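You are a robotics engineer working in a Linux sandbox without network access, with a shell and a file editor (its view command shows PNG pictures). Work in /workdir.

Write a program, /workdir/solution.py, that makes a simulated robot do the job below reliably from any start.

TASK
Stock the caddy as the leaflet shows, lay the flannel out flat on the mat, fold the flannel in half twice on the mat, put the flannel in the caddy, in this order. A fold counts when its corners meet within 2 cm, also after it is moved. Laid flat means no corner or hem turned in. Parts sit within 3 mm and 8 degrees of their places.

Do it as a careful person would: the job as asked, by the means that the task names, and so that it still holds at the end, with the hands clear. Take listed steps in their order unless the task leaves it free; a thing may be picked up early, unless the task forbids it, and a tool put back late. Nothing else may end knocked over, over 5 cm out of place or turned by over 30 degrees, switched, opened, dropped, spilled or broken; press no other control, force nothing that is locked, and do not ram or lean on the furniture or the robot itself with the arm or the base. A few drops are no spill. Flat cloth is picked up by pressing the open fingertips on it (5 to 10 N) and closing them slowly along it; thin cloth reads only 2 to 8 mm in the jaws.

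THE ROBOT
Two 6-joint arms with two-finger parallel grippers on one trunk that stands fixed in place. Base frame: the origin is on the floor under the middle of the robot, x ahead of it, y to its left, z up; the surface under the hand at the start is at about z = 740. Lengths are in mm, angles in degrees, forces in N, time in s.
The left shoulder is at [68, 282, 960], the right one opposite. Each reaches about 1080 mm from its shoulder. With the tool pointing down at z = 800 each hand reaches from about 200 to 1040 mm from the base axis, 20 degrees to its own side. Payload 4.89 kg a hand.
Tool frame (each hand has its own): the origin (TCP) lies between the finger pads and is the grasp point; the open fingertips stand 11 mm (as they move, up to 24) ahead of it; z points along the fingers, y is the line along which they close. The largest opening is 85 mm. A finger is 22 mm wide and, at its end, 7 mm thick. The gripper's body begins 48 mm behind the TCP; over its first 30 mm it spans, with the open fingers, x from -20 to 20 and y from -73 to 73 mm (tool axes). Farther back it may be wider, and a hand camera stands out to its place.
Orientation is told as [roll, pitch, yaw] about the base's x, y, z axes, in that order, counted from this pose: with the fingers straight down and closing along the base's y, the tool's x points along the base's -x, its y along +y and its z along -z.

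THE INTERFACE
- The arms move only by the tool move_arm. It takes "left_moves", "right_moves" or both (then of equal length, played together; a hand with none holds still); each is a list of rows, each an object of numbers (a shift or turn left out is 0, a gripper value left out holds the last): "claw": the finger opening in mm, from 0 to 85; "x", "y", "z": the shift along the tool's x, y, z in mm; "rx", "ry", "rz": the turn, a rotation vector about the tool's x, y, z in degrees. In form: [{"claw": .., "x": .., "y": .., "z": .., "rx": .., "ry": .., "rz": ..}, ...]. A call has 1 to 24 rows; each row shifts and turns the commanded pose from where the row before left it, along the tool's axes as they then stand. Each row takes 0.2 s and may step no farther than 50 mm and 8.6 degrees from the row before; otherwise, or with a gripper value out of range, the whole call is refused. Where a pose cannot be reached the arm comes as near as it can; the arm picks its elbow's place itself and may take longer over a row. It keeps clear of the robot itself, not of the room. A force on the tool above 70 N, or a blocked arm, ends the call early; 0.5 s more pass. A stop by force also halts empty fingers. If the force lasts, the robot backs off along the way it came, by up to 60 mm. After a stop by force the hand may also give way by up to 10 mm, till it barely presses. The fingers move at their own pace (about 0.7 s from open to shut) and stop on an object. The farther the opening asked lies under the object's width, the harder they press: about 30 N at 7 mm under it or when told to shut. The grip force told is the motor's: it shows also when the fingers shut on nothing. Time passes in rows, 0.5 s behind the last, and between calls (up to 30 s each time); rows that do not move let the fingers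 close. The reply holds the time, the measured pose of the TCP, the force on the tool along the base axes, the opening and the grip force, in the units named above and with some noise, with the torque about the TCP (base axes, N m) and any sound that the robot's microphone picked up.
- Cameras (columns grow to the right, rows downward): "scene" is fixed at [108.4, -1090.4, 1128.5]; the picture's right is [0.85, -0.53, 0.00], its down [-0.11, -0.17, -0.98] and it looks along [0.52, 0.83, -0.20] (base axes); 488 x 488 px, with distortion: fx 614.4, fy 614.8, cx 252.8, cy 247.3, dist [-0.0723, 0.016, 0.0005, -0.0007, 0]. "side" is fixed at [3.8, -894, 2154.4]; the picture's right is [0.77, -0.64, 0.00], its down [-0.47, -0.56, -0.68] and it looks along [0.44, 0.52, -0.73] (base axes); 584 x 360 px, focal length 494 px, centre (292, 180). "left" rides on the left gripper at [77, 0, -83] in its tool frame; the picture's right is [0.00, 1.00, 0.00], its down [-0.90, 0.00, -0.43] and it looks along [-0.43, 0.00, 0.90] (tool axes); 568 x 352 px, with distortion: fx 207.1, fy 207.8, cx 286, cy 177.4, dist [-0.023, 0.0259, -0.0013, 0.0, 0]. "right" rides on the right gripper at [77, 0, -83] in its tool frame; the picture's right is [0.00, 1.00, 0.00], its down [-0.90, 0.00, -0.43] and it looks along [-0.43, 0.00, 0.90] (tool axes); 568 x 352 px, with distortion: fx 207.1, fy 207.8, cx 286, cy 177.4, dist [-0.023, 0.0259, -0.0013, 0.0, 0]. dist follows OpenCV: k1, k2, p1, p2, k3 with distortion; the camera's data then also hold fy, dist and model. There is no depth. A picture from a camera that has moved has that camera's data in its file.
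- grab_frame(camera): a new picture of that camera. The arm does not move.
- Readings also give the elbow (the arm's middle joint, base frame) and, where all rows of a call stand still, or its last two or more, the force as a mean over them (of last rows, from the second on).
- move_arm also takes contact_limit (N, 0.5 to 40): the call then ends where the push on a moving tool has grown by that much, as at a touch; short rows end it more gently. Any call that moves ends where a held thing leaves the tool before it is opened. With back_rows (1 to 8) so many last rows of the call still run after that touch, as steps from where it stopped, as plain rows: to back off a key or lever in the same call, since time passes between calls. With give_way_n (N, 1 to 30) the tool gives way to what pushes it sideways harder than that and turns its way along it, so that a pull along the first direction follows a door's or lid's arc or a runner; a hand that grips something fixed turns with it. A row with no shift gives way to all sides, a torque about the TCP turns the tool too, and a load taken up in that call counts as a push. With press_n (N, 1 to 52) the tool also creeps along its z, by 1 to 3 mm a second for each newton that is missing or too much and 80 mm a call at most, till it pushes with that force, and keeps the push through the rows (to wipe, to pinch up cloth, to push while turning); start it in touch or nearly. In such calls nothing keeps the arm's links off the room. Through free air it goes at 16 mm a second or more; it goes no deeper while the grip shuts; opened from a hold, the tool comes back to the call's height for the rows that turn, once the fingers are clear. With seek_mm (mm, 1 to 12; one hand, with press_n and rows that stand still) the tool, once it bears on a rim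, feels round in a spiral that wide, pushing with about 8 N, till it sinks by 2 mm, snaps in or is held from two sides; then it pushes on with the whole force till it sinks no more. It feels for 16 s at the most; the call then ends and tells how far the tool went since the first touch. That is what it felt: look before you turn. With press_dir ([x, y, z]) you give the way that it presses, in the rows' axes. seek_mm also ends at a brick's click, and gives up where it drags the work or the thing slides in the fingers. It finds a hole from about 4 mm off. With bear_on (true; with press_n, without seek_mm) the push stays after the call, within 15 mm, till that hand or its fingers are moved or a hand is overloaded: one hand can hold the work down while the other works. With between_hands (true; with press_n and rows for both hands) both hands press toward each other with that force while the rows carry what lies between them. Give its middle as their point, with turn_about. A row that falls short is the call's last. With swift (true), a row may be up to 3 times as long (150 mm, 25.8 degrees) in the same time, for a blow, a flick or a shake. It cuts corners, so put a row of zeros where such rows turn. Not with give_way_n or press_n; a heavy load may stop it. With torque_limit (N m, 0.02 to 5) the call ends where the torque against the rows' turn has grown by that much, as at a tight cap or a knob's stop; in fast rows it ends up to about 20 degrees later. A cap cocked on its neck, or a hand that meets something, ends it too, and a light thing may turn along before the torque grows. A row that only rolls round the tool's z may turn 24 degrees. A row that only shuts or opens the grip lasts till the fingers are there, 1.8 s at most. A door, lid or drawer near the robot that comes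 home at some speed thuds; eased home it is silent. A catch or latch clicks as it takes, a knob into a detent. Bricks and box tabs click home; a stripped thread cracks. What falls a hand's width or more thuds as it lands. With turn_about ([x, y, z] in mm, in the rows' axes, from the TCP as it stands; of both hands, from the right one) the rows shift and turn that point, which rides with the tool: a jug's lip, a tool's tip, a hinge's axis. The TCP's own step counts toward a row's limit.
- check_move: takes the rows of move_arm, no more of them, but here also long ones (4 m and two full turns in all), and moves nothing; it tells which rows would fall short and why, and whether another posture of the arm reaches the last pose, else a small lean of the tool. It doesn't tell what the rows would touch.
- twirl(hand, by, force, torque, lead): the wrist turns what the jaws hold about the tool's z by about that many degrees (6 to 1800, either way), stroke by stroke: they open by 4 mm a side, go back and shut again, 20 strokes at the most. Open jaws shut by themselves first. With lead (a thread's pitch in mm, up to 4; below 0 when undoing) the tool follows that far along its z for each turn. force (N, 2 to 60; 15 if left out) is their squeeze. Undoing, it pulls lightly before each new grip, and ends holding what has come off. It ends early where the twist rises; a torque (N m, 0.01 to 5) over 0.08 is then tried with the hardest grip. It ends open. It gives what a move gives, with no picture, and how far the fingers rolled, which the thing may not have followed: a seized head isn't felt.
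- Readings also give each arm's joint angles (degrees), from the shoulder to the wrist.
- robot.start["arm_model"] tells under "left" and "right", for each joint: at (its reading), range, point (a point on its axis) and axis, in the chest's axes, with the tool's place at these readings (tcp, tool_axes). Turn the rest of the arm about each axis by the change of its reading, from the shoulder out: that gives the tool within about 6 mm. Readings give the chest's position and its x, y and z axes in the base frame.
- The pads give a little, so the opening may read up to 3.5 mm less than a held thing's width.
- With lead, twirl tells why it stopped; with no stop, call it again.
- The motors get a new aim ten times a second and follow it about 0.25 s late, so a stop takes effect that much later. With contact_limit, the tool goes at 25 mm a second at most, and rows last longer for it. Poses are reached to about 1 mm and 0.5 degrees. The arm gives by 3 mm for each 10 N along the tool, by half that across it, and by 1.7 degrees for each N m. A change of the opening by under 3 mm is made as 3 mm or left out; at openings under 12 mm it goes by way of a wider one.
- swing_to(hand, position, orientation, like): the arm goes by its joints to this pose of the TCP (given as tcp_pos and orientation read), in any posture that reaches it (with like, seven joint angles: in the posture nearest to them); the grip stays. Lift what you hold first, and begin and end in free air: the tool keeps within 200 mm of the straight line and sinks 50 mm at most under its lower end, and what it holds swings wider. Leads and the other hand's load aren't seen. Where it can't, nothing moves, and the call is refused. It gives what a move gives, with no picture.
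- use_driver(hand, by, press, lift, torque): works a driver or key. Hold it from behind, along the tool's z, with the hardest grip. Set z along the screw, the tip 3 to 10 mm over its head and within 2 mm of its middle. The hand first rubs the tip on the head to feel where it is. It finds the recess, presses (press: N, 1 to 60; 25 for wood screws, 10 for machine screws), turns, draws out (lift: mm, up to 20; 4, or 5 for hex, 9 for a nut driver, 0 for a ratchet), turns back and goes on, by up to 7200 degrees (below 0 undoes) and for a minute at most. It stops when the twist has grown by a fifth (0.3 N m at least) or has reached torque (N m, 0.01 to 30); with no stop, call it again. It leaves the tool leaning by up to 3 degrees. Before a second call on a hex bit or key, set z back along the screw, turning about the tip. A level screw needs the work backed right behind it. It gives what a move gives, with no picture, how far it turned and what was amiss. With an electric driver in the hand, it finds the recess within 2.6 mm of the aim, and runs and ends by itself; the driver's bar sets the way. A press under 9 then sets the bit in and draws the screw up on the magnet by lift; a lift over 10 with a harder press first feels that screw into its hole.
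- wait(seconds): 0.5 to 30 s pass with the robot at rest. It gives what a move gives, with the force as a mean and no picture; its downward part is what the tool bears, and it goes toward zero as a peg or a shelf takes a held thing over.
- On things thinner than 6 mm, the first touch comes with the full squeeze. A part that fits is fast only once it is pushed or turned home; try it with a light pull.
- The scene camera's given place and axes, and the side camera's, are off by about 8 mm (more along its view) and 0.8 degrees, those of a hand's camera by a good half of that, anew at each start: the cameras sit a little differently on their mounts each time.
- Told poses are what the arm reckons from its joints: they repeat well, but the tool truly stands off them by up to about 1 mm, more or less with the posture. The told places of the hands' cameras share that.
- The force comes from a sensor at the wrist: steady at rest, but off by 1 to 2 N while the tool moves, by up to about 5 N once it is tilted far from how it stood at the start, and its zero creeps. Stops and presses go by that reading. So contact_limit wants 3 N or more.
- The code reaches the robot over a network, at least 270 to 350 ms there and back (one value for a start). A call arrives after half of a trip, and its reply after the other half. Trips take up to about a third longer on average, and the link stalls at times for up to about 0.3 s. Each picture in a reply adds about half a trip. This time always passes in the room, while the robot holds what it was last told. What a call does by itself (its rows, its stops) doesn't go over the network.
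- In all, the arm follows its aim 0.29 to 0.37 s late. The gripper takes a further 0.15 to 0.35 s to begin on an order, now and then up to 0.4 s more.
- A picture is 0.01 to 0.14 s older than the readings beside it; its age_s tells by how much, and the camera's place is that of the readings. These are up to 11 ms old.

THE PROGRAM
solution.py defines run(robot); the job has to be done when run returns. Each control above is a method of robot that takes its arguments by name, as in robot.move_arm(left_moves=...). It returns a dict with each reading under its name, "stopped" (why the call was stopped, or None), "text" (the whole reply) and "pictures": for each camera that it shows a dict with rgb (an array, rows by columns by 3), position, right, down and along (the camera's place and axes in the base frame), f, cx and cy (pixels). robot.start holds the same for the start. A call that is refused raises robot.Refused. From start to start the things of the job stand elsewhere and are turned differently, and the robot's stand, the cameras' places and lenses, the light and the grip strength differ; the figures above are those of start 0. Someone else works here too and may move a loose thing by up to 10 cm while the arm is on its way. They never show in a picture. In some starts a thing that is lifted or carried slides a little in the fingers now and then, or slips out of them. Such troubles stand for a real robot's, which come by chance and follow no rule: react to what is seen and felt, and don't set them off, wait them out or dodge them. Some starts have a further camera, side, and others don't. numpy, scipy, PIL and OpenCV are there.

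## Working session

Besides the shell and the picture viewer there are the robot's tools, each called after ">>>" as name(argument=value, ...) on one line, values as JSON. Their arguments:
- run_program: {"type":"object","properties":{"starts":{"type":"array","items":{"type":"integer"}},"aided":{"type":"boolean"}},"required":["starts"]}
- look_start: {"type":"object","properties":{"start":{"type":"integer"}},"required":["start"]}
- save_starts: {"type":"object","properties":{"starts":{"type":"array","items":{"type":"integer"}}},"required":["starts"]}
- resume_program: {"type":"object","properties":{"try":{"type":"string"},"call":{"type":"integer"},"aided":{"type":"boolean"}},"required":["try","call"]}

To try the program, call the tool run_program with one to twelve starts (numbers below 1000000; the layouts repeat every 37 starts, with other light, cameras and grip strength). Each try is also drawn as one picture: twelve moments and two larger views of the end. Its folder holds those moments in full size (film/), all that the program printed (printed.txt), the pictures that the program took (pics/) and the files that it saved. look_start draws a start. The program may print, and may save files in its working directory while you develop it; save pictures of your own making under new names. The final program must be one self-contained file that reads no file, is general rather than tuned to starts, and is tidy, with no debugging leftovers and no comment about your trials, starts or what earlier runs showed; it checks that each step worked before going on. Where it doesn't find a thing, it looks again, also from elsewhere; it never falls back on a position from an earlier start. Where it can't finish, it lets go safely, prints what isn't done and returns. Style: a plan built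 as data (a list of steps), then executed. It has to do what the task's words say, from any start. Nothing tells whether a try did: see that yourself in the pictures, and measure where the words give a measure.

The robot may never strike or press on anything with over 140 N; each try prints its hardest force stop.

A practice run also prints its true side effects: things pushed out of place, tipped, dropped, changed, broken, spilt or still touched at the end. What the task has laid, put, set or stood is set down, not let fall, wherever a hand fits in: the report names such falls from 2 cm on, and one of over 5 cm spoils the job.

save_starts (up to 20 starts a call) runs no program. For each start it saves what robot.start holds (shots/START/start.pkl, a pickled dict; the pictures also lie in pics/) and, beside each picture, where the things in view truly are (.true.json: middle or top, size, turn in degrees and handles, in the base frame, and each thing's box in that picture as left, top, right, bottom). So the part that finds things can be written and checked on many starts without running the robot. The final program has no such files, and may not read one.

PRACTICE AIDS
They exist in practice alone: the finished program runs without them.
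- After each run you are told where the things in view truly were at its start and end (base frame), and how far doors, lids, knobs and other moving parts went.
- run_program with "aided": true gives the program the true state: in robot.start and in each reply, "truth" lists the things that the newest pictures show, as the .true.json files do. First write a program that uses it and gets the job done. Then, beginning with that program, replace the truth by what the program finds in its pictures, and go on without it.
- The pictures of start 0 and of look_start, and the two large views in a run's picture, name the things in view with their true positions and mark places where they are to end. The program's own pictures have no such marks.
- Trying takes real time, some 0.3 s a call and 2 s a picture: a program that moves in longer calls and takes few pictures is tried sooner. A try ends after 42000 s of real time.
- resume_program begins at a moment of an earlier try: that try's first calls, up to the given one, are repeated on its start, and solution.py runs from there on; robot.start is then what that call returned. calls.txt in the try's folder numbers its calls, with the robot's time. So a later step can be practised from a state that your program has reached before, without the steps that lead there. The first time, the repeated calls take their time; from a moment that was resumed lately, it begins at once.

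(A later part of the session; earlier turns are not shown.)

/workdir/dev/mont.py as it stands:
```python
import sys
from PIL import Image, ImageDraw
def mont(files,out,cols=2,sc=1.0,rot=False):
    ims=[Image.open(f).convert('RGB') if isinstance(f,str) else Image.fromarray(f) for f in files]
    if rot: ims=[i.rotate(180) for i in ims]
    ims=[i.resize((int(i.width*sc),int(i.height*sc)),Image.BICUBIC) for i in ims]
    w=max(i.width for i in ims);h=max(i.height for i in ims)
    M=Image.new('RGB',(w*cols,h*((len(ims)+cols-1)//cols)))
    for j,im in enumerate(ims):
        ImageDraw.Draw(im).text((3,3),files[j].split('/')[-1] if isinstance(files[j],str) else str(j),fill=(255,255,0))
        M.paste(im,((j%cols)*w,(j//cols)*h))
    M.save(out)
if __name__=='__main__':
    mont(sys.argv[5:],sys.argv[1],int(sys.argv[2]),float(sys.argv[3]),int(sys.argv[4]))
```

View /workdir/runs/040_start8/film.png

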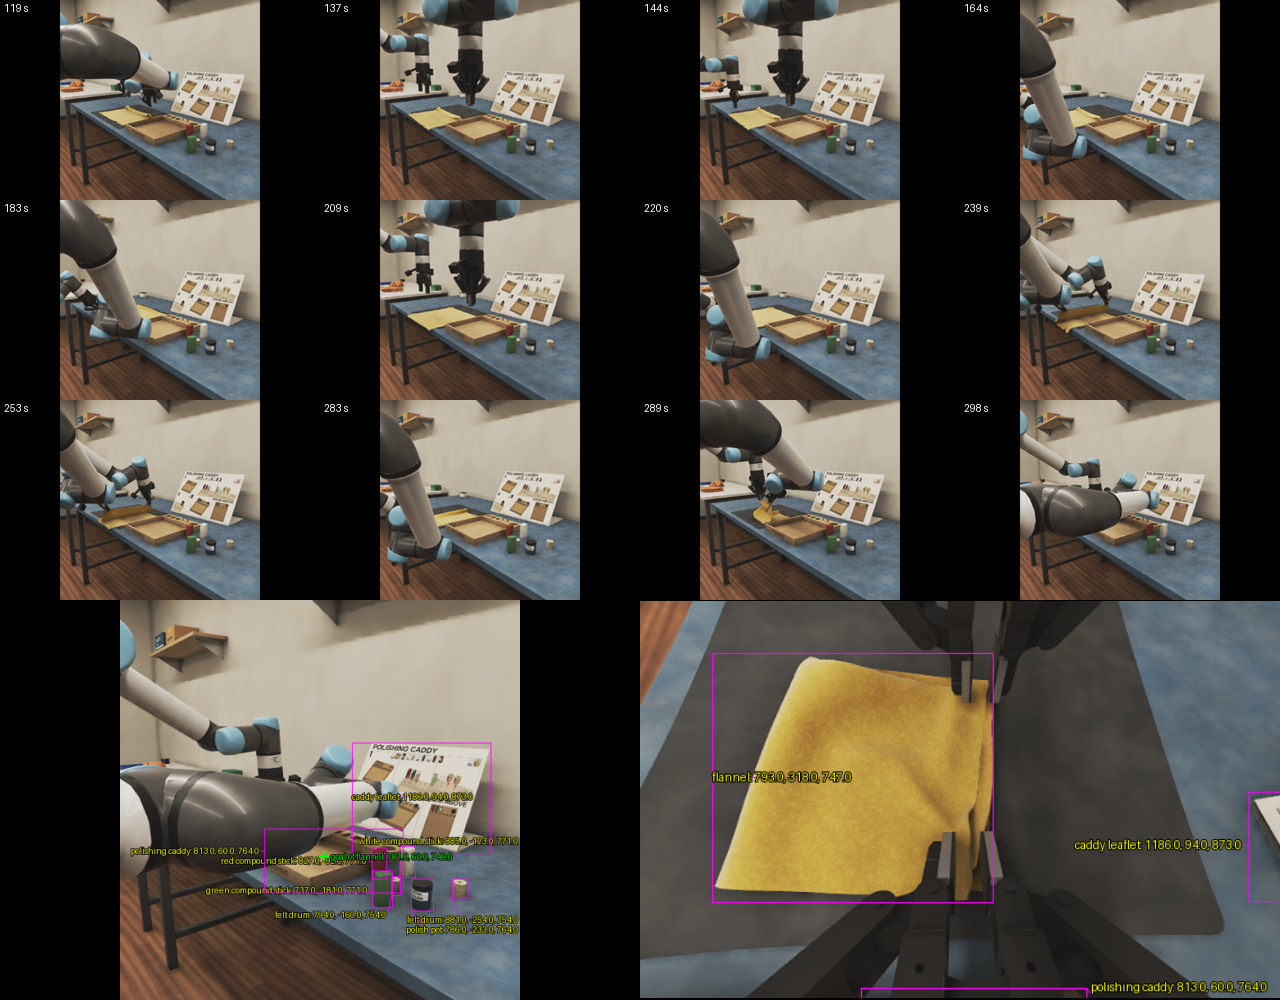

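```bash
cd /workdir; grep -v "^   t " runs/040_start8/log.txt | cut -c1-200; grep "^   t " runs/040_start8/log.txt | awk '{printf "%s ", $2}'; echo; tail -12 runs/040_start8/log.txt | cut -c1-260; cat dev/pq.py
```

```text
calibration 1 [0, 0, 0, 0, 0, 0, 0, 0, 0, 0, 0, 0, 832.27, 404.19, 0.08]
OVERVIEW
   pic 0 left [[873, 229, 762], [868, 521, 753], [677, 548, 749], [682, 239, 743]] 770.0 0.69
HEM 306.61 0.73 3.47
   ASTRAY right [ 1.3  0.7 -5.8  0.3  0.   0.4] ["left joints allow a turn about the tool's z of: [150.0, -190.0]"]
   ASTRAY left [-0.2  0.1 -5.   0.3  0.  -0.1] ["left joints allow a turn about the tool's z of: [150.0, -190.0]"]
   pic 1 left [[790, 227, 761], [799, 519, 753], [609, 552, 745], [604, 238, 736]] 770.0 0.69
ENDS [-42.5  36.7] [-35.5 343.8]
   pic 2 left [[790, 227, 761], [799, 519, 753], [609, 551, 745], [604, 238, 736]] 770.0 0.7
ENDS [-43.   37.9] [-36. 344.]
   ASTRAY left [ 0.5  0.  -5.   0.2  0.3  0.1] ["left joints allow a turn about the tool's z of: [150.0, -190.0]"]
   pic 3 left [[790, 227, 761], [797, 519, 753], [607, 551, 746], [604, 238, 736]] 770.0 0.69
ENDS [-42.2  38.1] [-37.2 342.9]
   pic 4 left [[790, 227, 761], [797, 519, 753], [607, 551, 746], [604, 238, 736]] 770.0 0.69
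   pic 5 right [[790, 227, 761], [797, 519, 753], [607, 551, 746], [604, 238, 736]] 770.0 0.69
HOLDS faces 1.6 1.6
   pic 6 left [[790, 227, 761], [797, 519, 753], [612, 551, 750], [606, 240, 747]] 770.0 0.69
   pic 7 right [[790, 227, 761], [797, 519, 753], [612, 551, 750], [606, 240, 747]] 770.0 0.69
STRETCH 11.0 [0.2, 0.0, 1.9]
LAY fling 10.53
   pic 8 left [[994, 221, 743], [959, 519, 745], [689, 544, 752], [683, 226, 758]] 765.0 0.94
   pic 9 right [[994, 221, 743], [959, 519, 745], [689, 545, 752], [683, 226, 758]] 765.0 0.94
   pic 10 left [[993, 221, 743], [959, 519, 745], [684, 544, 751], [678, 232, 743]] 765.0 0.95
   pic 11 right [[993, 221, 743], [959, 519, 745], [684, 544, 751], [678, 232, 743]] 765.0 0.95
OVERVIEW
   pic 12 left [[993, 221, 743], [959, 519, 745], [684, 544, 751], [678, 232, 743]] 765.0 0.95
FLAT? 1.0 [322.8 319.4 286.1 314.5] 9.79 [3.8 9.8 3.  1.6]
   ASTRAY right [ 0.7 -0.1 -5.7 -0.1 -0.1 -0.2] ["left joints allow a turn about the tool's z of: [150.0, -190.0]"]
   pic 13 left [[918, 225, 743], [916, 537, 743], [601, 541, 743], [604, 228, 736]] 751.0 0.99
ENDS [-41.5  27.1] [-42.5 333.7]
   pic 14 left [[918, 225, 743], [916, 537, 743], [601, 541, 743], [604, 228, 736]] 751.0 0.99
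   pic 15 right [[918, 225, 743], [916, 537, 743], [601, 541, 743], [604, 228, 736]] 751.0 0.99
HOLDS faces 0.7 1.6
   pic 16 left [[918, 225, 743], [916, 537, 743], [610, 537, 761], [607, 229, 748]] 761.0 0.98
   pic 17 right [[918, 225, 743], [916, 537, 743], [610, 537, 761], [607, 229, 748]] 761.0 0.98
   pic 18 scene [[598, 237, 720], [886, 244, 743], [909, 304, 801], [596, 317, 816]] 816.0 0.58
   pic 19 right [[598, 237, 720], [886, 244, 743], [909, 304, 801], [596, 317, 816]] 816.0 0.58
   pic 20 left [[598, 237, 720], [886, 244, 743], [909, 304, 801], [596, 317, 816]] 816.0 0.58
LOWER [-62.3  42.1] [262.6  39.7]
   pic 21 scene [[606, 239, 738], [902, 248, 743], [927, 300, 802], [615, 316, 816]] 817.0 0.56
   pic 22 right [[606, 239, 738], [902, 248, 743], [927, 300, 802], [615, 316, 816]] 817.0 0.56
   pic 23 left [[606, 239, 738], [902, 248, 743], [927, 300, 802], [615, 316, 816]] 817.0 0.56
LOWER [-40.8  37.3] [279.4  40.9]
   pic 24 left [[606, 239, 738], [902, 248, 743], [917, 255, 751], [606, 255, 764]] 772.0 0.49
   pic 25 right [[606, 239, 738], [902, 248, 743], [917, 255, 751], [606, 255, 764]] 772.0 0.49
   pic 26 left [[606, 239, 738], [902, 248, 743], [920, 255, 751], [608, 254, 749]] 770.0 0.51
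   pic 27 right [[606, 239, 738], [902, 248, 743], [920, 255, 751], [608, 254, 749]] 770.0 0.51
OVERVIEW
   pic 28 left [[606, 239, 738], [902, 248, 743], [920, 255, 751], [608, 254, 749]] 770.0 0.51
FOLDED [316.2 155.4 321.6 168.5] [[-41.0, 30.0], [275.0, 20.0], [286.0, 175.0], [-35.0, 198.0]]
   pic 29 left [[606, 239, 738], [902, 248, 743], [920, 255, 751], [608, 254, 749]] 770.0 0.51
ENDS [-38.9  34.7] [-35.9 194.5]
   pic 30 left [[606, 239, 738], [902, 248, 743], [920, 255, 751], [608, 254, 749]] 770.0 0.51
   pic 31 right [[606, 239, 738], [902, 248, 743], [920, 255, 751], [608, 254, 749]] 770.0 0.51
HOLDS faces 2.1 2.1
   pic 32 left [[607, 239, 744], [902, 248, 743], [920, 254, 751], [609, 254, 752]] 770.0 0.51
   pic 33 right [[607, 239, 744], [902, 248, 743], [920, 254, 751], [609, 254, 752]] 770.0 0.51
   pic 34 scene [[743, 239, 851], [862, 234, 743], [865, 257, 750], [750, 253, 852]] 855.0 0.29
   pic 35 right [[743, 239, 851], [862, 234, 743], [865, 257, 750], [750, 253, 852]] 855.0 0.29
   pic 36 left [[743, 239, 851], [862, 234, 743], [865, 257, 750], [750, 253, 853]] 855.0 0.29
LOWER [217.   28.3] [217.  182.5]
   pic 37 left [[845, 228, 767], [863, 233, 743], [866, 256, 747], [846, 245, 769]] 771.0 0.27
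   pic 38 right [[845, 228, 767], [863, 233, 743], [866, 256, 747], [846, 245, 769]] 771.0 0.27
   ASTRAY left [  12.6    0.3 -107.3   -0.5    0.4   -0.1] ['right hand out of reach, approached as far as the arm can: row 1 (row 1: joint 3 at its end (1 is at the shoulder); short by 11.0 mm and 0.
   ASTRAY right [   1.4   -1.1 -108.     0.2    0.3   -0.2] ['right hand out of reach, approached as far as the arm can: row 1 (row 1: joint 3 at its end (1 is at the shoulder); short by 11.0 mm and 0
SHORT fell short
MISHAP run:1673 < fold_again:1632 < release_hem:1454 < go:1291

   pic 39 scene [[848, 230, 766], [862, 233, 743], [866, 256, 748], [853, 247, 768]] 771.0 0.27
123.9 128.1 131.7 132.9 136.8 140.6 142.9 144.1 146.1 149.1 151.3 152.5 154.5 159.5 164.0 167.5 169.8 172.9 174.5 176.1 177.7 179.7 182.8 185.5 188.3 195.3 199.6 203.4 204.6 208.5 213.6 217.0 220.2 222.5 226.9 230.9 234.4 238.8 242.8 247.9 252.8 256.7 260.3 263.7 268.6 271.5 275.7 279.3 282.7 285.0 288.8 293.4 296.2 297.4 
LOWER [217.   28.3] [217.  182.5]
   t 293.4 w 20 n 10   L [844.1 372.1 789.    4.9   0.1 -89.5] F[-0.3 -0.4 -0.1] o1.6 g42.0 R [845.  241.9 786.6   4.1  44.3 -88.1] F[ 0.1 -0.3 -1.6] o1.6 g42.1
   pic 37 left [[845, 228, 767], [863, 233, 743], [866, 256, 747], [846, 245, 769]] 771.0 0.27
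   pic 38 right [[845, 228, 767], [863, 233, 743], [866, 256, 747], [846, 245, 769]] 771.0 0.27
   t 296.2 w 10 n 1   L [844.1 372.  789.1   4.5   0.4 -89.5] F[-0.2 -0.1 -0.1] o13.6 g0.1 R [845.  241.8 786.5   4.1  44.3 -88.1] F[ 0.5 -0.6 -1.6] o13.6 g0.1
   t 297.4 w 5 n 8   L [857.6 371.8 789.3   4.5   0.4 -90. ] F[ 0.  -0.2 -0.5] o13.6 g0.0 R [846.8 241.4 786.5   4.1  44.3 -88.1] F[ 0.3 -0.2 -1.5] o13.6 g0.1
   ASTRAY left [  12.6    0.3 -107.3   -0.5    0.4   -0.1] ['right hand out of reach, approached as far as the arm can: row 1 (row 1: joint 3 at its end (1 is at the shoulder); short by 11.0 mm and 0.0 degrees)']
   ASTRAY right [   1.4   -1.1 -108.     0.2    0.3   -0.2] ['right hand out of reach, approached as far as the arm can: row 1 (row 1: joint 3 at its end (1 is at the shoulder); short by 11.0 mm and 0.0 degrees)']
SHORT fell short
MISHAP run:1673 < fold_again:1632 < release_hem:1454 < go:1291

   pic 39 scene [[848, 230, 766], [862, 233, 743], [866, 256, 748], [853, 247, 768]] 771.0 0.27
# usage: pq.py out-cols scale crop run:idx,idx run:idx ...   (crop: c = centre crop, f = full)
import sys,pickle
sys.path.insert(0,'/workdir/dev')
from mont import mont
import numpy as np
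from PIL import Image, ImageDraw
cols,sc,crop=int(sys.argv[1]),float(sys.argv[2]),sys.argv[3]
ims=[]
for a in sys.argv[4:]:
    run,idx=a.split(':')
    P=pickle.load(open(f'/workdir/runs/{run}/pics.pkl','rb'))
    I=[]
    for t in idx.split(','):
        if '-' in t[1:]: x,y=t.split('-'); I+=list(range(int(x),int(y)+1))
        else: I.append(int(t))
    for i in I:
        if i>=len(P): continue
        im=Image.fromarray(P[i]['rgb'])
        if P[i]['cam'] in('left','right'):
            im=im.rotate(180)
            if crop=='c': im=im.crop((142,50,422,270))
        elif crop=='c': im=im.crop((130,120,410,340))
        else: im=im.crop((0,60,488,412))
        ImageDraw.Draw(im).text((3,im.size[1]-12),f"{run[8:]} {i} {P[i]['cam']}",fill=(255,60,60))
        ims.append(np.array(im))
mont(ims,'/workdir/v/a.png',cols,sc)
```

```bash
cd /workdir/dev; python pq.py 3 0.9 f 040_start8:0,3,4,6,12,13,14,16,17,18,19,20
```

```text
(no output)
```

View /workdir/v/a.png

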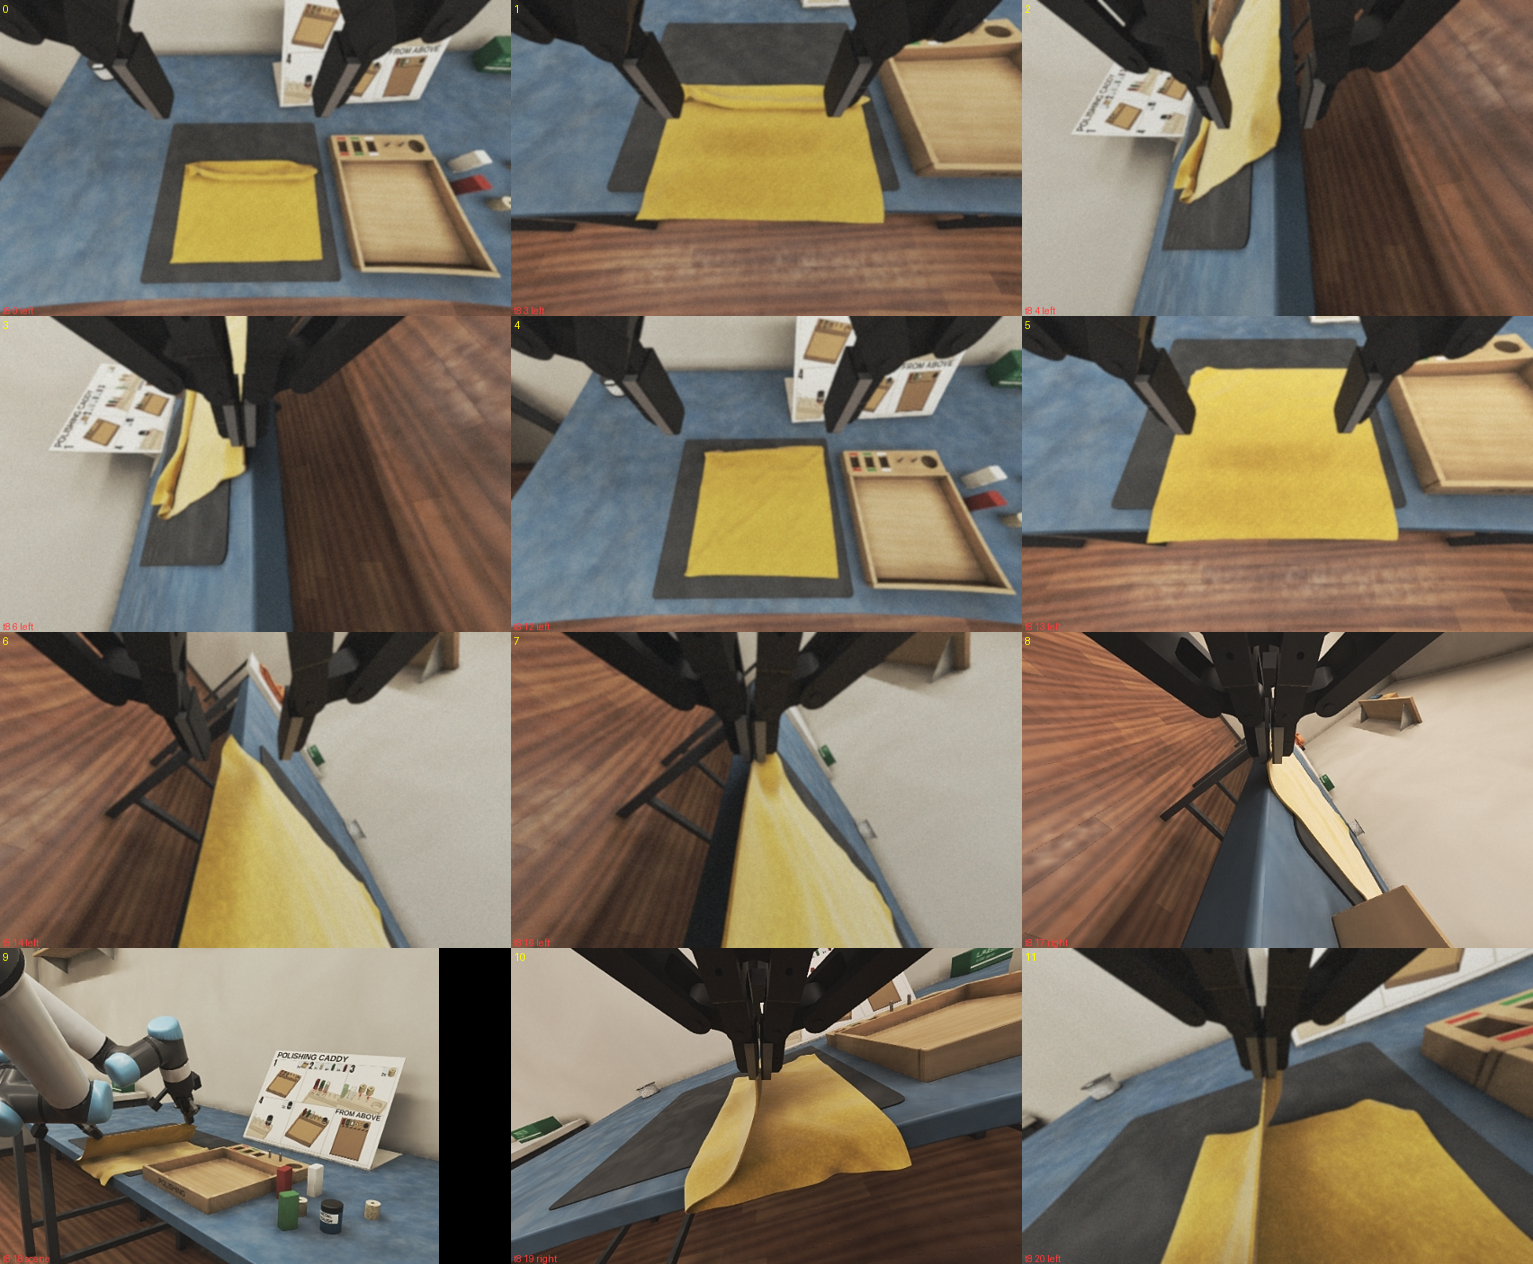

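```bash
cd /workdir/dev; python pq.py 3 0.9 f 040_start8:22,23,24,25,26,27,28,29,34,35,36,37
```

```text
(no output)
```

View /workdir/v/a.png

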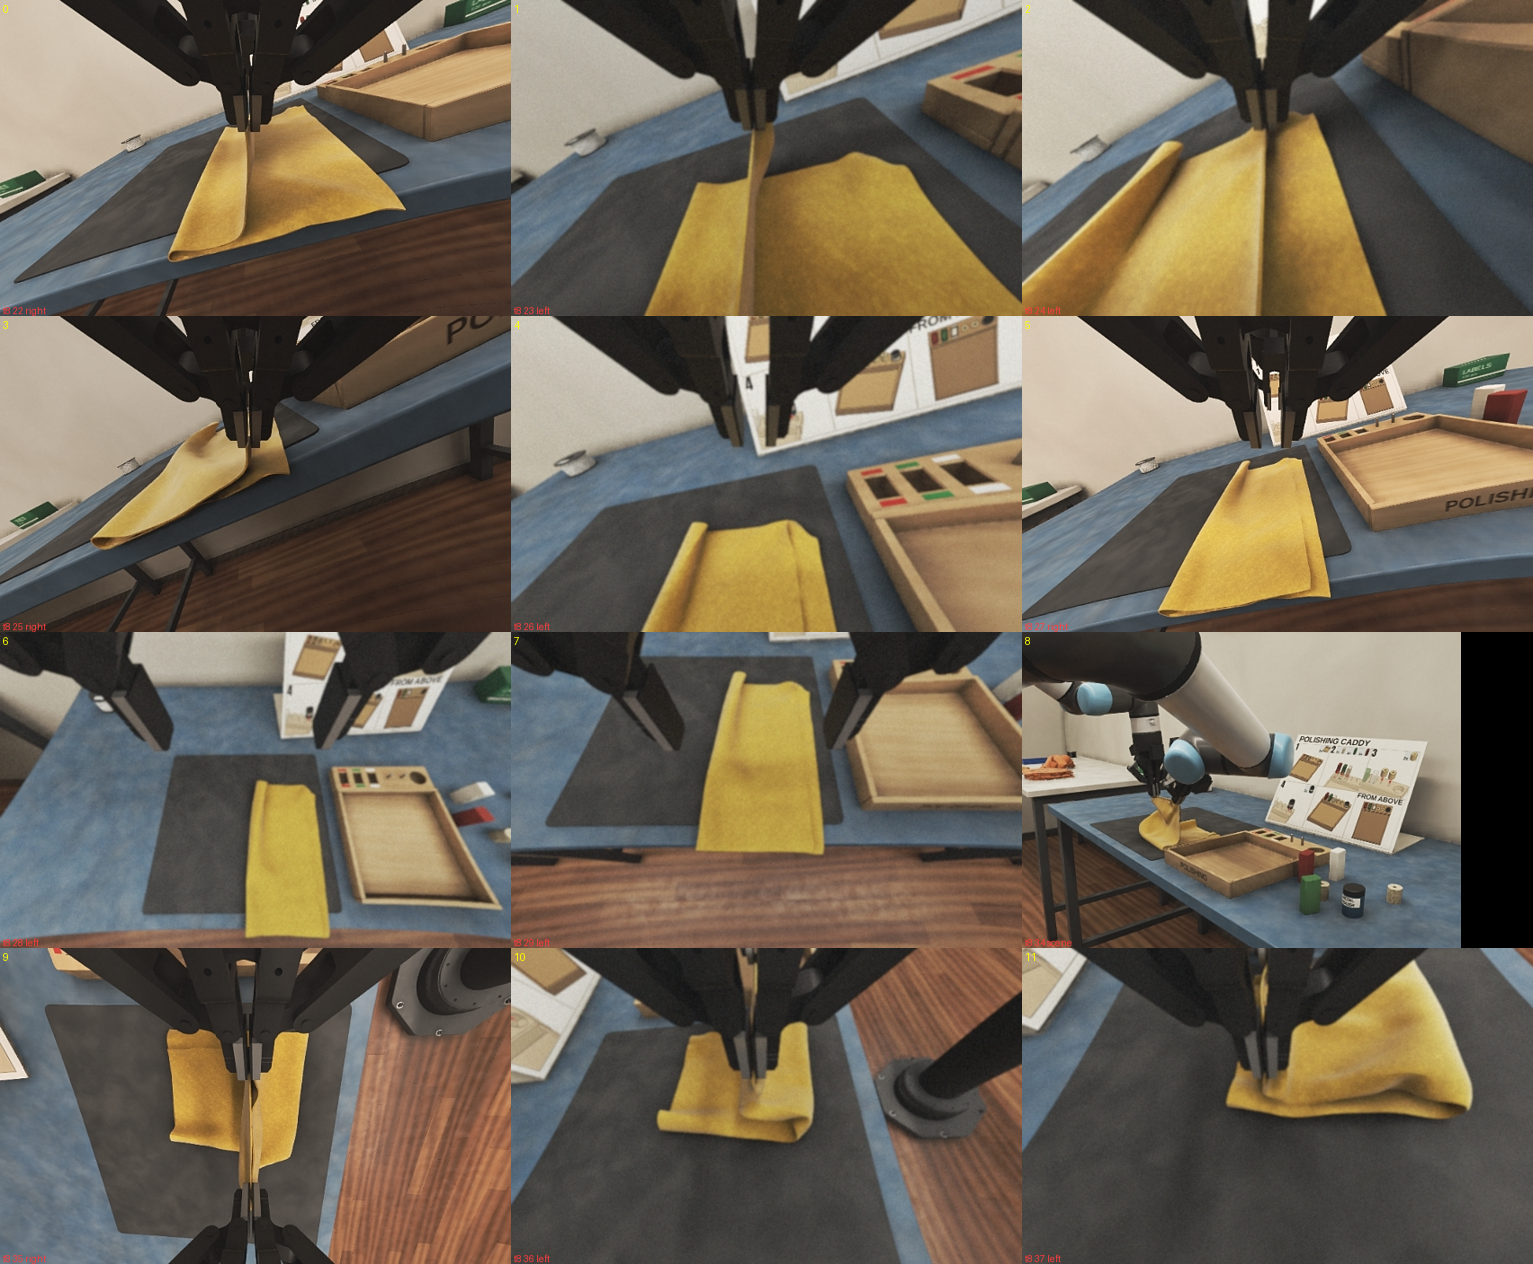

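```bash
cd /workdir; sed -n '/def iron/,/def is_flat/p; /    def lay/,/def fold_once/p' dev/f_fold_saddle.py; cat dev/exp13.py; sed -n 1,31p src/e_stock.py; grep -n "class Block" -A22 src/b_fit.py
```

```text
    def iron(self, tip, hand):  #D
        at = lambda depth, rise: self.over(hand, tip, Pinch(depth, 0.0), 0.0, rise)  #D
        log("IRON", hand, tip.point, norm(at(0, 0)[3:5]))  #D
        self.go({hand: [at_least(self.rig.aim[hand], 880), at(55, 100), at(55, 60)]}, claw={hand: 0})  #D
        self.rig.look(hand)  #D
        self.go({hand: [at(55, 20), at(55, 3), at(10, 2)]}, step=12)  #D
        self.rig.grip({hand: [0, 0, 0, 0, 0, 18, 18, 30, 30]}, press_n=5.0)  #D
        self.go({hand: [at(10, 60), at(55, 60)]})  #D
        self.rig.look(hand)  #D

    def is_flat(self, outline):
    def lay(self, lift, goal, along, trailing, path, leans):
        """Lift the line between the hands and draw it down to the goal, with the flannel trailing toward that bearing; let go there.

        The path lists how far behind the goal and how far above it the line is, and the share of their leans that the hands have."""
        start, first, span, taken = self.fingertips("right"), self.along(), self.span(), leans_of(self.rig.aim)

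        def place(behind, rise):
            return goal + at_height(behind * heading(trailing), rise)

        def poses(behind, rise, share):
            return self.holding(place(behind, rise), along, span, 0.0, share * np.array(leans))

        top, turning = start + lift[-1], np.linspace(0, 1, 2 + int(abs(along - first) / 25))[1:-1]
        self.follow([self.holding(start + way, first, span, 0.0, taken) for way in lift[:1]], step=22)
        self.rig.look("left")  #D
        self.follow([self.holding(start + way, first, span, 0.0, taken) for way in lift[1:]]
                    + [self.holding(top + share * (place(*path[0][:2]) - top), first + share * (along - first), span, 0.0, taken + share * (leans - taken)) for share in turning]
                    + [poses(*path[0])], step=25)
        self.rig.look("scene")  #D
        self.follow([poses(*station) for station in path[1:]], step=20)
        for hand in HANDS: self.rig.look(hand)  #D
        self.rig.grip(dict.fromkeys(HANDS, [16]))
        _, rise, share = path[-1]
        self.go({hand: [poses(-22, height, share)[hand] for height in (rise, 60, 140)] for hand in HANDS}, step=20)

    def fold_once(self, corners):


LIMIT, OV = 260, [0]
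KEYS = ("first", "grips", "offset", "wipe", "lean", "left", "right")
VARIANTS = {0: ("near", "SL", 9, 0, 25, 36, 44), 1: ("near", "LH", 0, 11, 25, 36, 44), 3: ("near", "HS", 4, 6, 25, 28, 34),
            5: ("near", "LS", 9, 0, 30, 28, 34), 6: ("near", "HL", 0, 11, 30, 28, 34), 8: ("near", "SH", 4, 6, 25, 36, 34),
            9: ("near", "HL", 9, 0, 25, 36, 34), 13: ("near", "SL", 0, 11, 25, 36, 34), 14: ("near", "LH", 4, 6, 30, 36, 44),
            15: ("near", "LS", 9, 0, 25, 28, 44), 18: ("near", "HS", 0, 11, 25, 28, 44), 24: ("near", "LH", 4, 6, 30, 28, 34)}
V = {}


def run(robot):
    rig, bench = Rig(robot), Bench()
    folder = Folder(rig, bench)
    try:
        V.update(zip(KEYS, VARIANTS[known(robot, rig, bench)]))
        log("VARIANT", V)
        rig.move({hand: [at_least(rig.aim[hand], 930), PARKED[hand]] for hand in HANDS})
        folder.stow(folder.fold_again(folder.fold_once(folder.spread())))
    except (Mishap, Failed, robot.Refused):
        where()
        log(__import__("sys").exc_info()[1])
        rig.look("scene")
    finally:
        pickle.dump(_PICS, open("pics.pkl", "wb"))


# ---------------------------------------------------------------- planning grasps

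JAW_PLAY, RELEASE_PLAY = 12.0, 4.0
TILTS = (0, 8, 16, 24, 32, 45, 58, 90)
REGRASP_SPOT = (-50.0, 0.0)


class Hold(NamedTuple):
    """How a hand holds a part: the tool's frame in the part's frame, and the width between the pads."""
    hand: str
    grip: np.ndarray
    width: float

    def pose(self, part_frame):
        return pose_of(part_frame @ self.grip)


class Goal(NamedTuple):
    """Where a part is to be set down: a spot of the caddy, the level of its foot, its stance and the rim it has to pass."""
    spot: tuple
    level: float
    stance: int
    rim: float

    def place(self, bench):
        return bench.in_caddy(self.spot) + [0, 0, -90 * (self.stance > 0)]


@lru_cache
48:class Block(NamedTuple):
49-    """The room that a thing takes up: an upright box, grown sideways by the rounding."""
50-    place: np.ndarray
51-    size: tuple
52-    top: float
53-    rounding: float = 0.0
54-    bottom: float = 0.0
55-
56-    def local(self, points):
57-        return (points[..., :2] - self.place[:2]) @ np.array([heading(self.place[2]), heading(self.place[2] + 90)]).T
58-
59-    def gap(self, points):
60-        """How far the points lie outside its footprint (negative inside)."""
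61-        beyond = np.abs(self.local(points)) - np.array(self.size) / 2
62-        return norm(np.maximum(beyond, 0)) + np.minimum(beyond.max(axis=-1), 0) - self.rounding
63-
64-    def hides(self, eye, points):
65-        half = np.array(self.size) / 2 + self.rounding
66-        start = np.concatenate([self.local(points), points[..., 2:]], axis=-1)
67-        ray = at_height(self.local(eye), eye[2]) - start + 1e-6
68-        low, high = (np.array([*-half, self.bottom]) - start) / ray, (np.array([*half, self.top - 0.5]) - start) / ray
69-        return np.maximum(np.minimum(low, high).max(axis=-1), 0) < np.maximum(low, high).min(axis=-1)
70-
```

```bash
cd /workdir; for f in $(grep -l "HOLDS stow" runs/*/log.txt); do echo $f; grep -v "^   t " $f | grep -B1 -A7 "HOLDS stow" | grep -E "pic|HOLDS" | cut -c1-110 | sed -n '1,3p;$p'; done | head -70
```

```text
runs/038_start0/log.txt
   pic 50 left [[776, 265, 743], [793, 202, 743], [716, 201, 743], [718, 269, 748]] 786.0 0.27
HOLDS stow 2.9 2.5
   pic 51 left [[773, 269, 743], [793, 202, 743], [716, 201, 743], [720, 269, 750]] 828.0 0.2
   pic 55 left [[810, 47, 748], [840, -111, 756], [786, -118, 747], [802, 35, 747]] 821.0 0.27
runs/038_start1/log.txt
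   pic 49 left [[802, 262, 758], [821, 281, 761], [852, 234, 748], [763, 191, 743]] 773.0 0.29
HOLDS stow 5.9 1.2
   pic 50 left [[805, 263, 759], [823, 282, 757], [852, 231, 744], [763, 191, 743]] 822.0 0.25
   pic 54 left [[832, 54, 766], [847, 38, 763], [841, -69, 747], [803, -93, 747]] 806.0 0.31
runs/038_start14/log.txt
   pic 38 left [[774, 380, 752], [804, 223, 745], [721, 306, 743], [773, 385, 752]] 799.0 0.31
HOLDS stow 2.2 3.0
   pic 39 left [[763, 387, 751], [800, 222, 744], [720, 306, 743], [770, 384, 752]] 830.0 0.23
   pic 43 left [[812, 142, 769], [803, -36, 755], [804, 27, 747], [807, 146, 750]] 803.0 0.31
runs/038_start18/log.txt
   pic 55 left [[764, 234, 765], [753, 223, 751], [712, 149, 743], [791, 141, 759]] 784.0 0.29
HOLDS stow 7.6 2.0
   pic 56 left [[755, 249, 762], [750, 222, 755], [712, 149, 744], [791, 141, 759]] 828.0 0.21
   pic 60 left [[799, 18, 763], [799, -41, 751], [784, -172, 747], [822, -154, 779]] 809.0 0.29
runs/038_start3/log.txt
   pic 50 left [[765, 192, 749], [778, 159, 743], [715, 107, 743], [827, 29, 750]] 803.0 0.29
HOLDS stow 2.0 2.0
   pic 51 left [[758, 195, 747], [778, 159, 743], [715, 107, 743], [821, 24, 754]] 826.0 0.22
   pic 55 left [[818, -67, 758], [821, -98, 747], [799, -227, 747], [826, -232, 751]] 805.0 0.26
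runs/038_start5/log.txt
   pic 43 left [[777, 290, 743], [759, 270, 754], [736, 210, 743], [795, 224, 752]] 775.0 0.3
HOLDS stow 4.1 3.7
   pic 44 left [[778, 295, 743], [765, 273, 755], [736, 210, 743], [794, 223, 754]] 829.0 0.24
   pic 48 left [[801, 43, 747], [803, 24, 760], [836, -86, 747], [840, -54, 759]] 788.0 0.3
runs/038_start6/log.txt
   pic 43 left [[702, 252, 743], [737, 316, 756], [775, 340, 745], [797, 252, 743]] 785.0 0.28
HOLDS stow 4.8 2.3
   pic 44 left [[702, 251, 743], [744, 314, 758], [766, 346, 743], [800, 253, 743]] 836.0 0.21
   pic 48 left [[757, -81, 747], [801, 103, 759], [792, 115, 763], [826, -16, 795]] 820.0 0.28
runs/038_start8/log.txt
   pic 48 left [[762, 292, 743], [829, 274, 761], [826, 387, 751], [830, 379, 746]] 782.0 0.29
HOLDS stow 2.1 3.9
   pic 49 left [[762, 292, 744], [832, 274, 760], [817, 391, 751], [830, 379, 749]] 829.0 0.22
   pic 53 left [[840, 47, 747], [871, -36, 774], [868, 142, 756], [854, 139, 749]] 802.0 0.29
runs/038_start9/log.txt
   pic 47 left [[811, 89, 760], [717, 102, 743], [781, 185, 748], [785, 177, 754]] 780.0 0.28
HOLDS stow 4.8 2.4
   pic 48 left [[815, 78, 753], [718, 102, 743], [784, 183, 750], [784, 174, 752]] 832.0 0.21
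   pic 52 left [[783, -243, 763], [785, -191, 747], [815, -47, 754], [820, -66, 758]] 803.0 0.29
```

```bash
cd /workdir; sed -n '/^class Stocker/,$p' src/e_stock.py; grep -n "PARKED\b" src/*.py | head -3; cat dev/exp4.py
```

```text
class Stocker:
    """Finds the things on the table and puts the parts into the caddy."""

    def __init__(self, rig, bench):
        self.rig, self.bench = rig, bench

    def tour(self, offset=(0.0, 0.0)):
        """Pictures of the table from all round."""
        views = []
        self.rig.move({hand: [at_least(self.rig.aim[hand], 930)] for hand in HANDS}, claw=dict.fromkeys(HANDS, 85))
        for point, yaw, lean in SURVEY_STATIONS:
            self.rig.move({hand: [pose(at_height(np.add(SURVEY_MIDDLES[hand], offset), 0) + point, yaw, lean)] for hand in HANDS})
            views += [self.rig.look(hand) for hand in HANDS]
        return views

    def survey(self):
        """Calibrate the cameras, and find mat, caddy and parts."""
        rig, bench = self.rig, self.bench
        for offset in ((0, 0), (-40, 70), (-40, -70)):
            views = self.tour(offset)
            fingers = [FingerView([view for view in views if view.hand == hand]) for hand in HANDS]
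            places = [footprint(views, size) for size in (MAT_SIZE, CADDY_SIZE)]
            found = all(place is not None for place in places) and calibrate(views, fingers, *places)
            if found:
                rig.mounts, bench.mat, bench.caddy = found
                rig.eyes = {view.hand: view.told for view in fingers}
                for view in views:
                    view.mount(rig.mounts[view.hand])
                bench.learn_table(views)
                bench.read_rack(views)
                for part in bench.parts:
                    bench.search(part, views, *PART_RANGE)
                return
        raise Failed("the mat and the caddy were not found")

    def make_room(self, hand):
        """Park the other hand."""
        other = HANDS[1 - HANDS.index(hand)]
        if norm(self.rig.aim[other] - PARKED[other]) > 10:
            self.rig.move({other: [at_least(self.rig.aim[other], 930), PARKED[other]]})

    def look_round(self, spot):
        """Three pictures of a spot of the table, from different sides."""
        hand, views = "right" if spot[1] < 60 else "left", []
        self.make_room(hand)
        for yaw in (-60.0, 0.0, 60.0):
            q = leant_to_reach(hand, at_height(spot[:2] - 50 * heading(yaw), 920), yaw)
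            self.rig.move({hand: [at_least(self.rig.aim[hand], 900), q]}, claw={hand: 85})
            views.append(self.rig.look(hand))
        return views

    def find_caddy(self, views):
        """Bring the caddy's place up to date, also if it has been moved."""
        bench = self.bench
        if not bench.refit_caddy(views, bench.part_blocks(None)):
            views = self.tour()
            place = footprint(views, CADDY_SIZE)
            if place is None or not bench.refit_caddy(views, [], place):
                raise Failed("the caddy was not found")

    def find_part(self, part):
        """Look for a part that is not where it was: first round that place, then all over the table."""
        last, part.place, part.seated = part.place, None, False
        if last is not None and self.bench.search(part, self.look_round(last), last, (170, 170)):
            return
        views = self.tour()
        self.find_caddy(views)
        if not self.bench.search(part, views, *PART_RANGE):
            raise Failed(f"the {part.kind.name} was not found")

    def holds(self, hold):
        return -4.5 < self.rig.opening(hold.hand) - hold.width < 2.5

    def release(self, hand, opening):
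        self.rig.grip({hand: [opening]})
        self.rig.move({hand: [shifted(self.rig.aim[hand], 12 * UP), at_least(self.rig.aim[hand], 870)]})

    def pick(self, part, hold):
        """Take the part; returns the hold as the camera measures it."""
        rig, bench, hand, views = self.rig, self.bench, hold.hand, []
        self.make_room(hand)
        for rise, least in ((95, 880), (42, 838)):
            seen, over = part.place, at_least(shifted(hold.pose(part.frame), rise * UP), least)
            rig.move({hand: [over] if views else [at_least(rig.aim[hand], least), over]}, claw={hand: 85})
            views.append(rig.look(hand))
            if not bench.refit(part, views) or norm(part.place[:2] - seen[:2]) > 8:
                raise Mishap
        q = hold.pose(part.frame)
        rig.grip({hand: [hold.width + JAW_PLAY]})
        rig.move({hand: [shifted(q, min(27.0, part.block.top - part.level) * UP)]})
        blocked = rig.move({hand: [q]}, contact_limit=5.0)
        if not blocked:
            rig.grip({hand: [0]})
        if blocked or not self.holds(hold):
            self.release(hand, hold.width + JAW_PLAY)
            raise Mishap
        miss = np.linalg.inv(part.frame @ hold.grip) @ rig.tool(hand)
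        rig.look(hand)  #D
        log("   miss", miss[:3, 3].round(2).tolist(), np.degrees(miss[0, 2]))  #D
        return hold._replace(grip=hold.grip @ frame(miss[:3, 3] * [1, 0, 1], turn_matrix("y", np.degrees(miss[0, 2]))))

    def carry(self, part, hold, path, **options):
        """Move the held part, and make sure that it is still there."""
        self.rig.move({hold.hand: path}, **options)
        if not self.holds(hold):
            part.place = self.rig.aim[hold.hand][:3].copy()
            self.release(hold.hand, hold.width + JAW_PLAY)
            raise Mishap

    def put_back(self, part, hold):
        """Set the held part down where it came from."""
        home = hold.pose(part.frame)
        height = home[2] + SAFE_FOOT - part.level
        self.carry(part, hold, [at_least(self.rig.aim[hold.hand], height), at_least(home, height), shifted(home, 15 * UP)])
        self.carry(part, hold, [shifted(home, -3 * UP)], contact_limit=4.0)
        self.release(hold.hand, hold.width + JAW_PLAY)

    def put(self, part, hold, goal, end):
        """Carry the held part to the goal, where its frame in the caddy's is to be end, and set it down."""
        rig, bench, hand = self.rig, self.bench, hold.hand

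        def aim(rise, ahead=0.0, aside=0.0):
            q = hold.pose(level_frame(bench.caddy) @ end)
            return shifted(q, at_height(ahead * heading(q[5]) + aside * heading(q[5] + 90), rise))

        def sees_caddy(near=None):
            view = rig.look(hand)
            blocks = bench.part_blocks(part) + [part.kind.block_round(view.tool @ np.linalg.inv(hold.grip))]
            return bench.refit_caddy([view], blocks, near=near)

        def short():
            return rig.pose(hand)[2] - aim(0)[2]

        entry = goal.rim - goal.level + 9
        height = cruise_height(bench, part, hold, rig.aim[hand], aim(entry))
        self.carry(part, hold, [at_least(rig.aim[hand], height), at_least(aim(0), height)], step=40)
        if not sees_caddy():
            log("CADDY LOST")  #D
            self.put_back(part, hold)
            self.find_caddy(self.tour())
            raise Mishap
        self.carry(part, hold, [at_least(aim(0), height), aim(entry)], step=30)
        for count, offset in enumerate(PECKS):
            if count % 5 == 0:
                sees_caddy(goal.spot)
            over = aim(max(entry, short()), *offset)
            self.carry(part, hold, [over, aim(-3, *offset)], contact_limit=4.0)
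            log("SHORT", short(), offset, rig.force(hand), rig.reading[hand + "_wrist_torque"])  #D
            if short() > 10:
                self.carry(part, hold, [aim(short(), *spot) for spot in RING + offset], press_n=5.0, press_dir=downward(over))
                log("SHORT ring", short())  #D
            if 2 < short() < 17:
                self.carry(part, hold, [aim(-3, *offset)], contact_limit=8.0)
                log("SHORT+", short())  #D
            if short() < 10:
                break
            self.carry(part, hold, [shifted(rig.aim[hand], 5 * UP)])
        else:
            self.put_back(part, hold)
            raise Mishap
        rig.look(hand)  #D
        self.release(hand, hold.width + RELEASE_PLAY)
        part.place, part.level, part.stance, part.seated = goal.place(bench), goal.level, goal.stance, goal.spot == part.seat
        rig.grip({hand: [85]})
        if not self.rests(part, [rig.look(hand)]) and not self.rests(part, self.look_round(part.place)):
            log("NOT SEEN")  #D
            raise Mishap

    def rests(self, part, views):
        """Whether the pictures show the part where it was set down."""
        bench = self.bench
        bench.refit_caddy(views, bench.part_blocks(None))
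        quality, place, _ = bench.match(part, views, part.place, part.stance)
        log("check", quality, (place - part.place)[:2])  #D
        return quality > 0.55 and norm((place - part.place)[:2]) < (3 if part.seated else 8)

    def stock(self, index):
        """Seat one part."""
        part = self.bench.parts[index]
        lost = part.place is None
        for attempt in range(8):
            if lost:
                self.find_part(part)
            goal, hold, end = plan_route(self.bench, part)
            log("STOCK", part.kind.name, part.place, part.stance, goal, hold.hand, hold.pose(part.frame), hold.pose(level_frame(self.bench.caddy) @ end))  #D
            try:
                self.put(part, self.pick(part, hold), goal, end)
                lost = False
            except Mishap:
                print("mishap", part.kind.name, self.rig.reading["t"])  #D
                lost = True
            if part.seated:
                return
        raise Failed(f"the {part.kind.name} could not be seated")
src/e_stock.py:118:PARKED = {"left": pose((640, 480, 1000)), "right": pose((640, -420, 1000))}
src/e_stock.py:166:        if norm(self.rig.aim[other] - PARKED[other]) > 10:
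src/e_stock.py:167:            self.rig.move({other: [at_least(self.rig.aim[other], 930), PARKED[other]]})


def run(robot):
    rig, bench = Rig(robot), Bench()
    stocker = Stocker(rig, bench)
    try:
        stocker.survey()
        for index in range(6):
            try:
                stocker.stock(index)
            except Failed as e:
                print("FAILED", e)
    finally:
        pickle.dump(_PICS, open("pics.pkl", "wb"))
```

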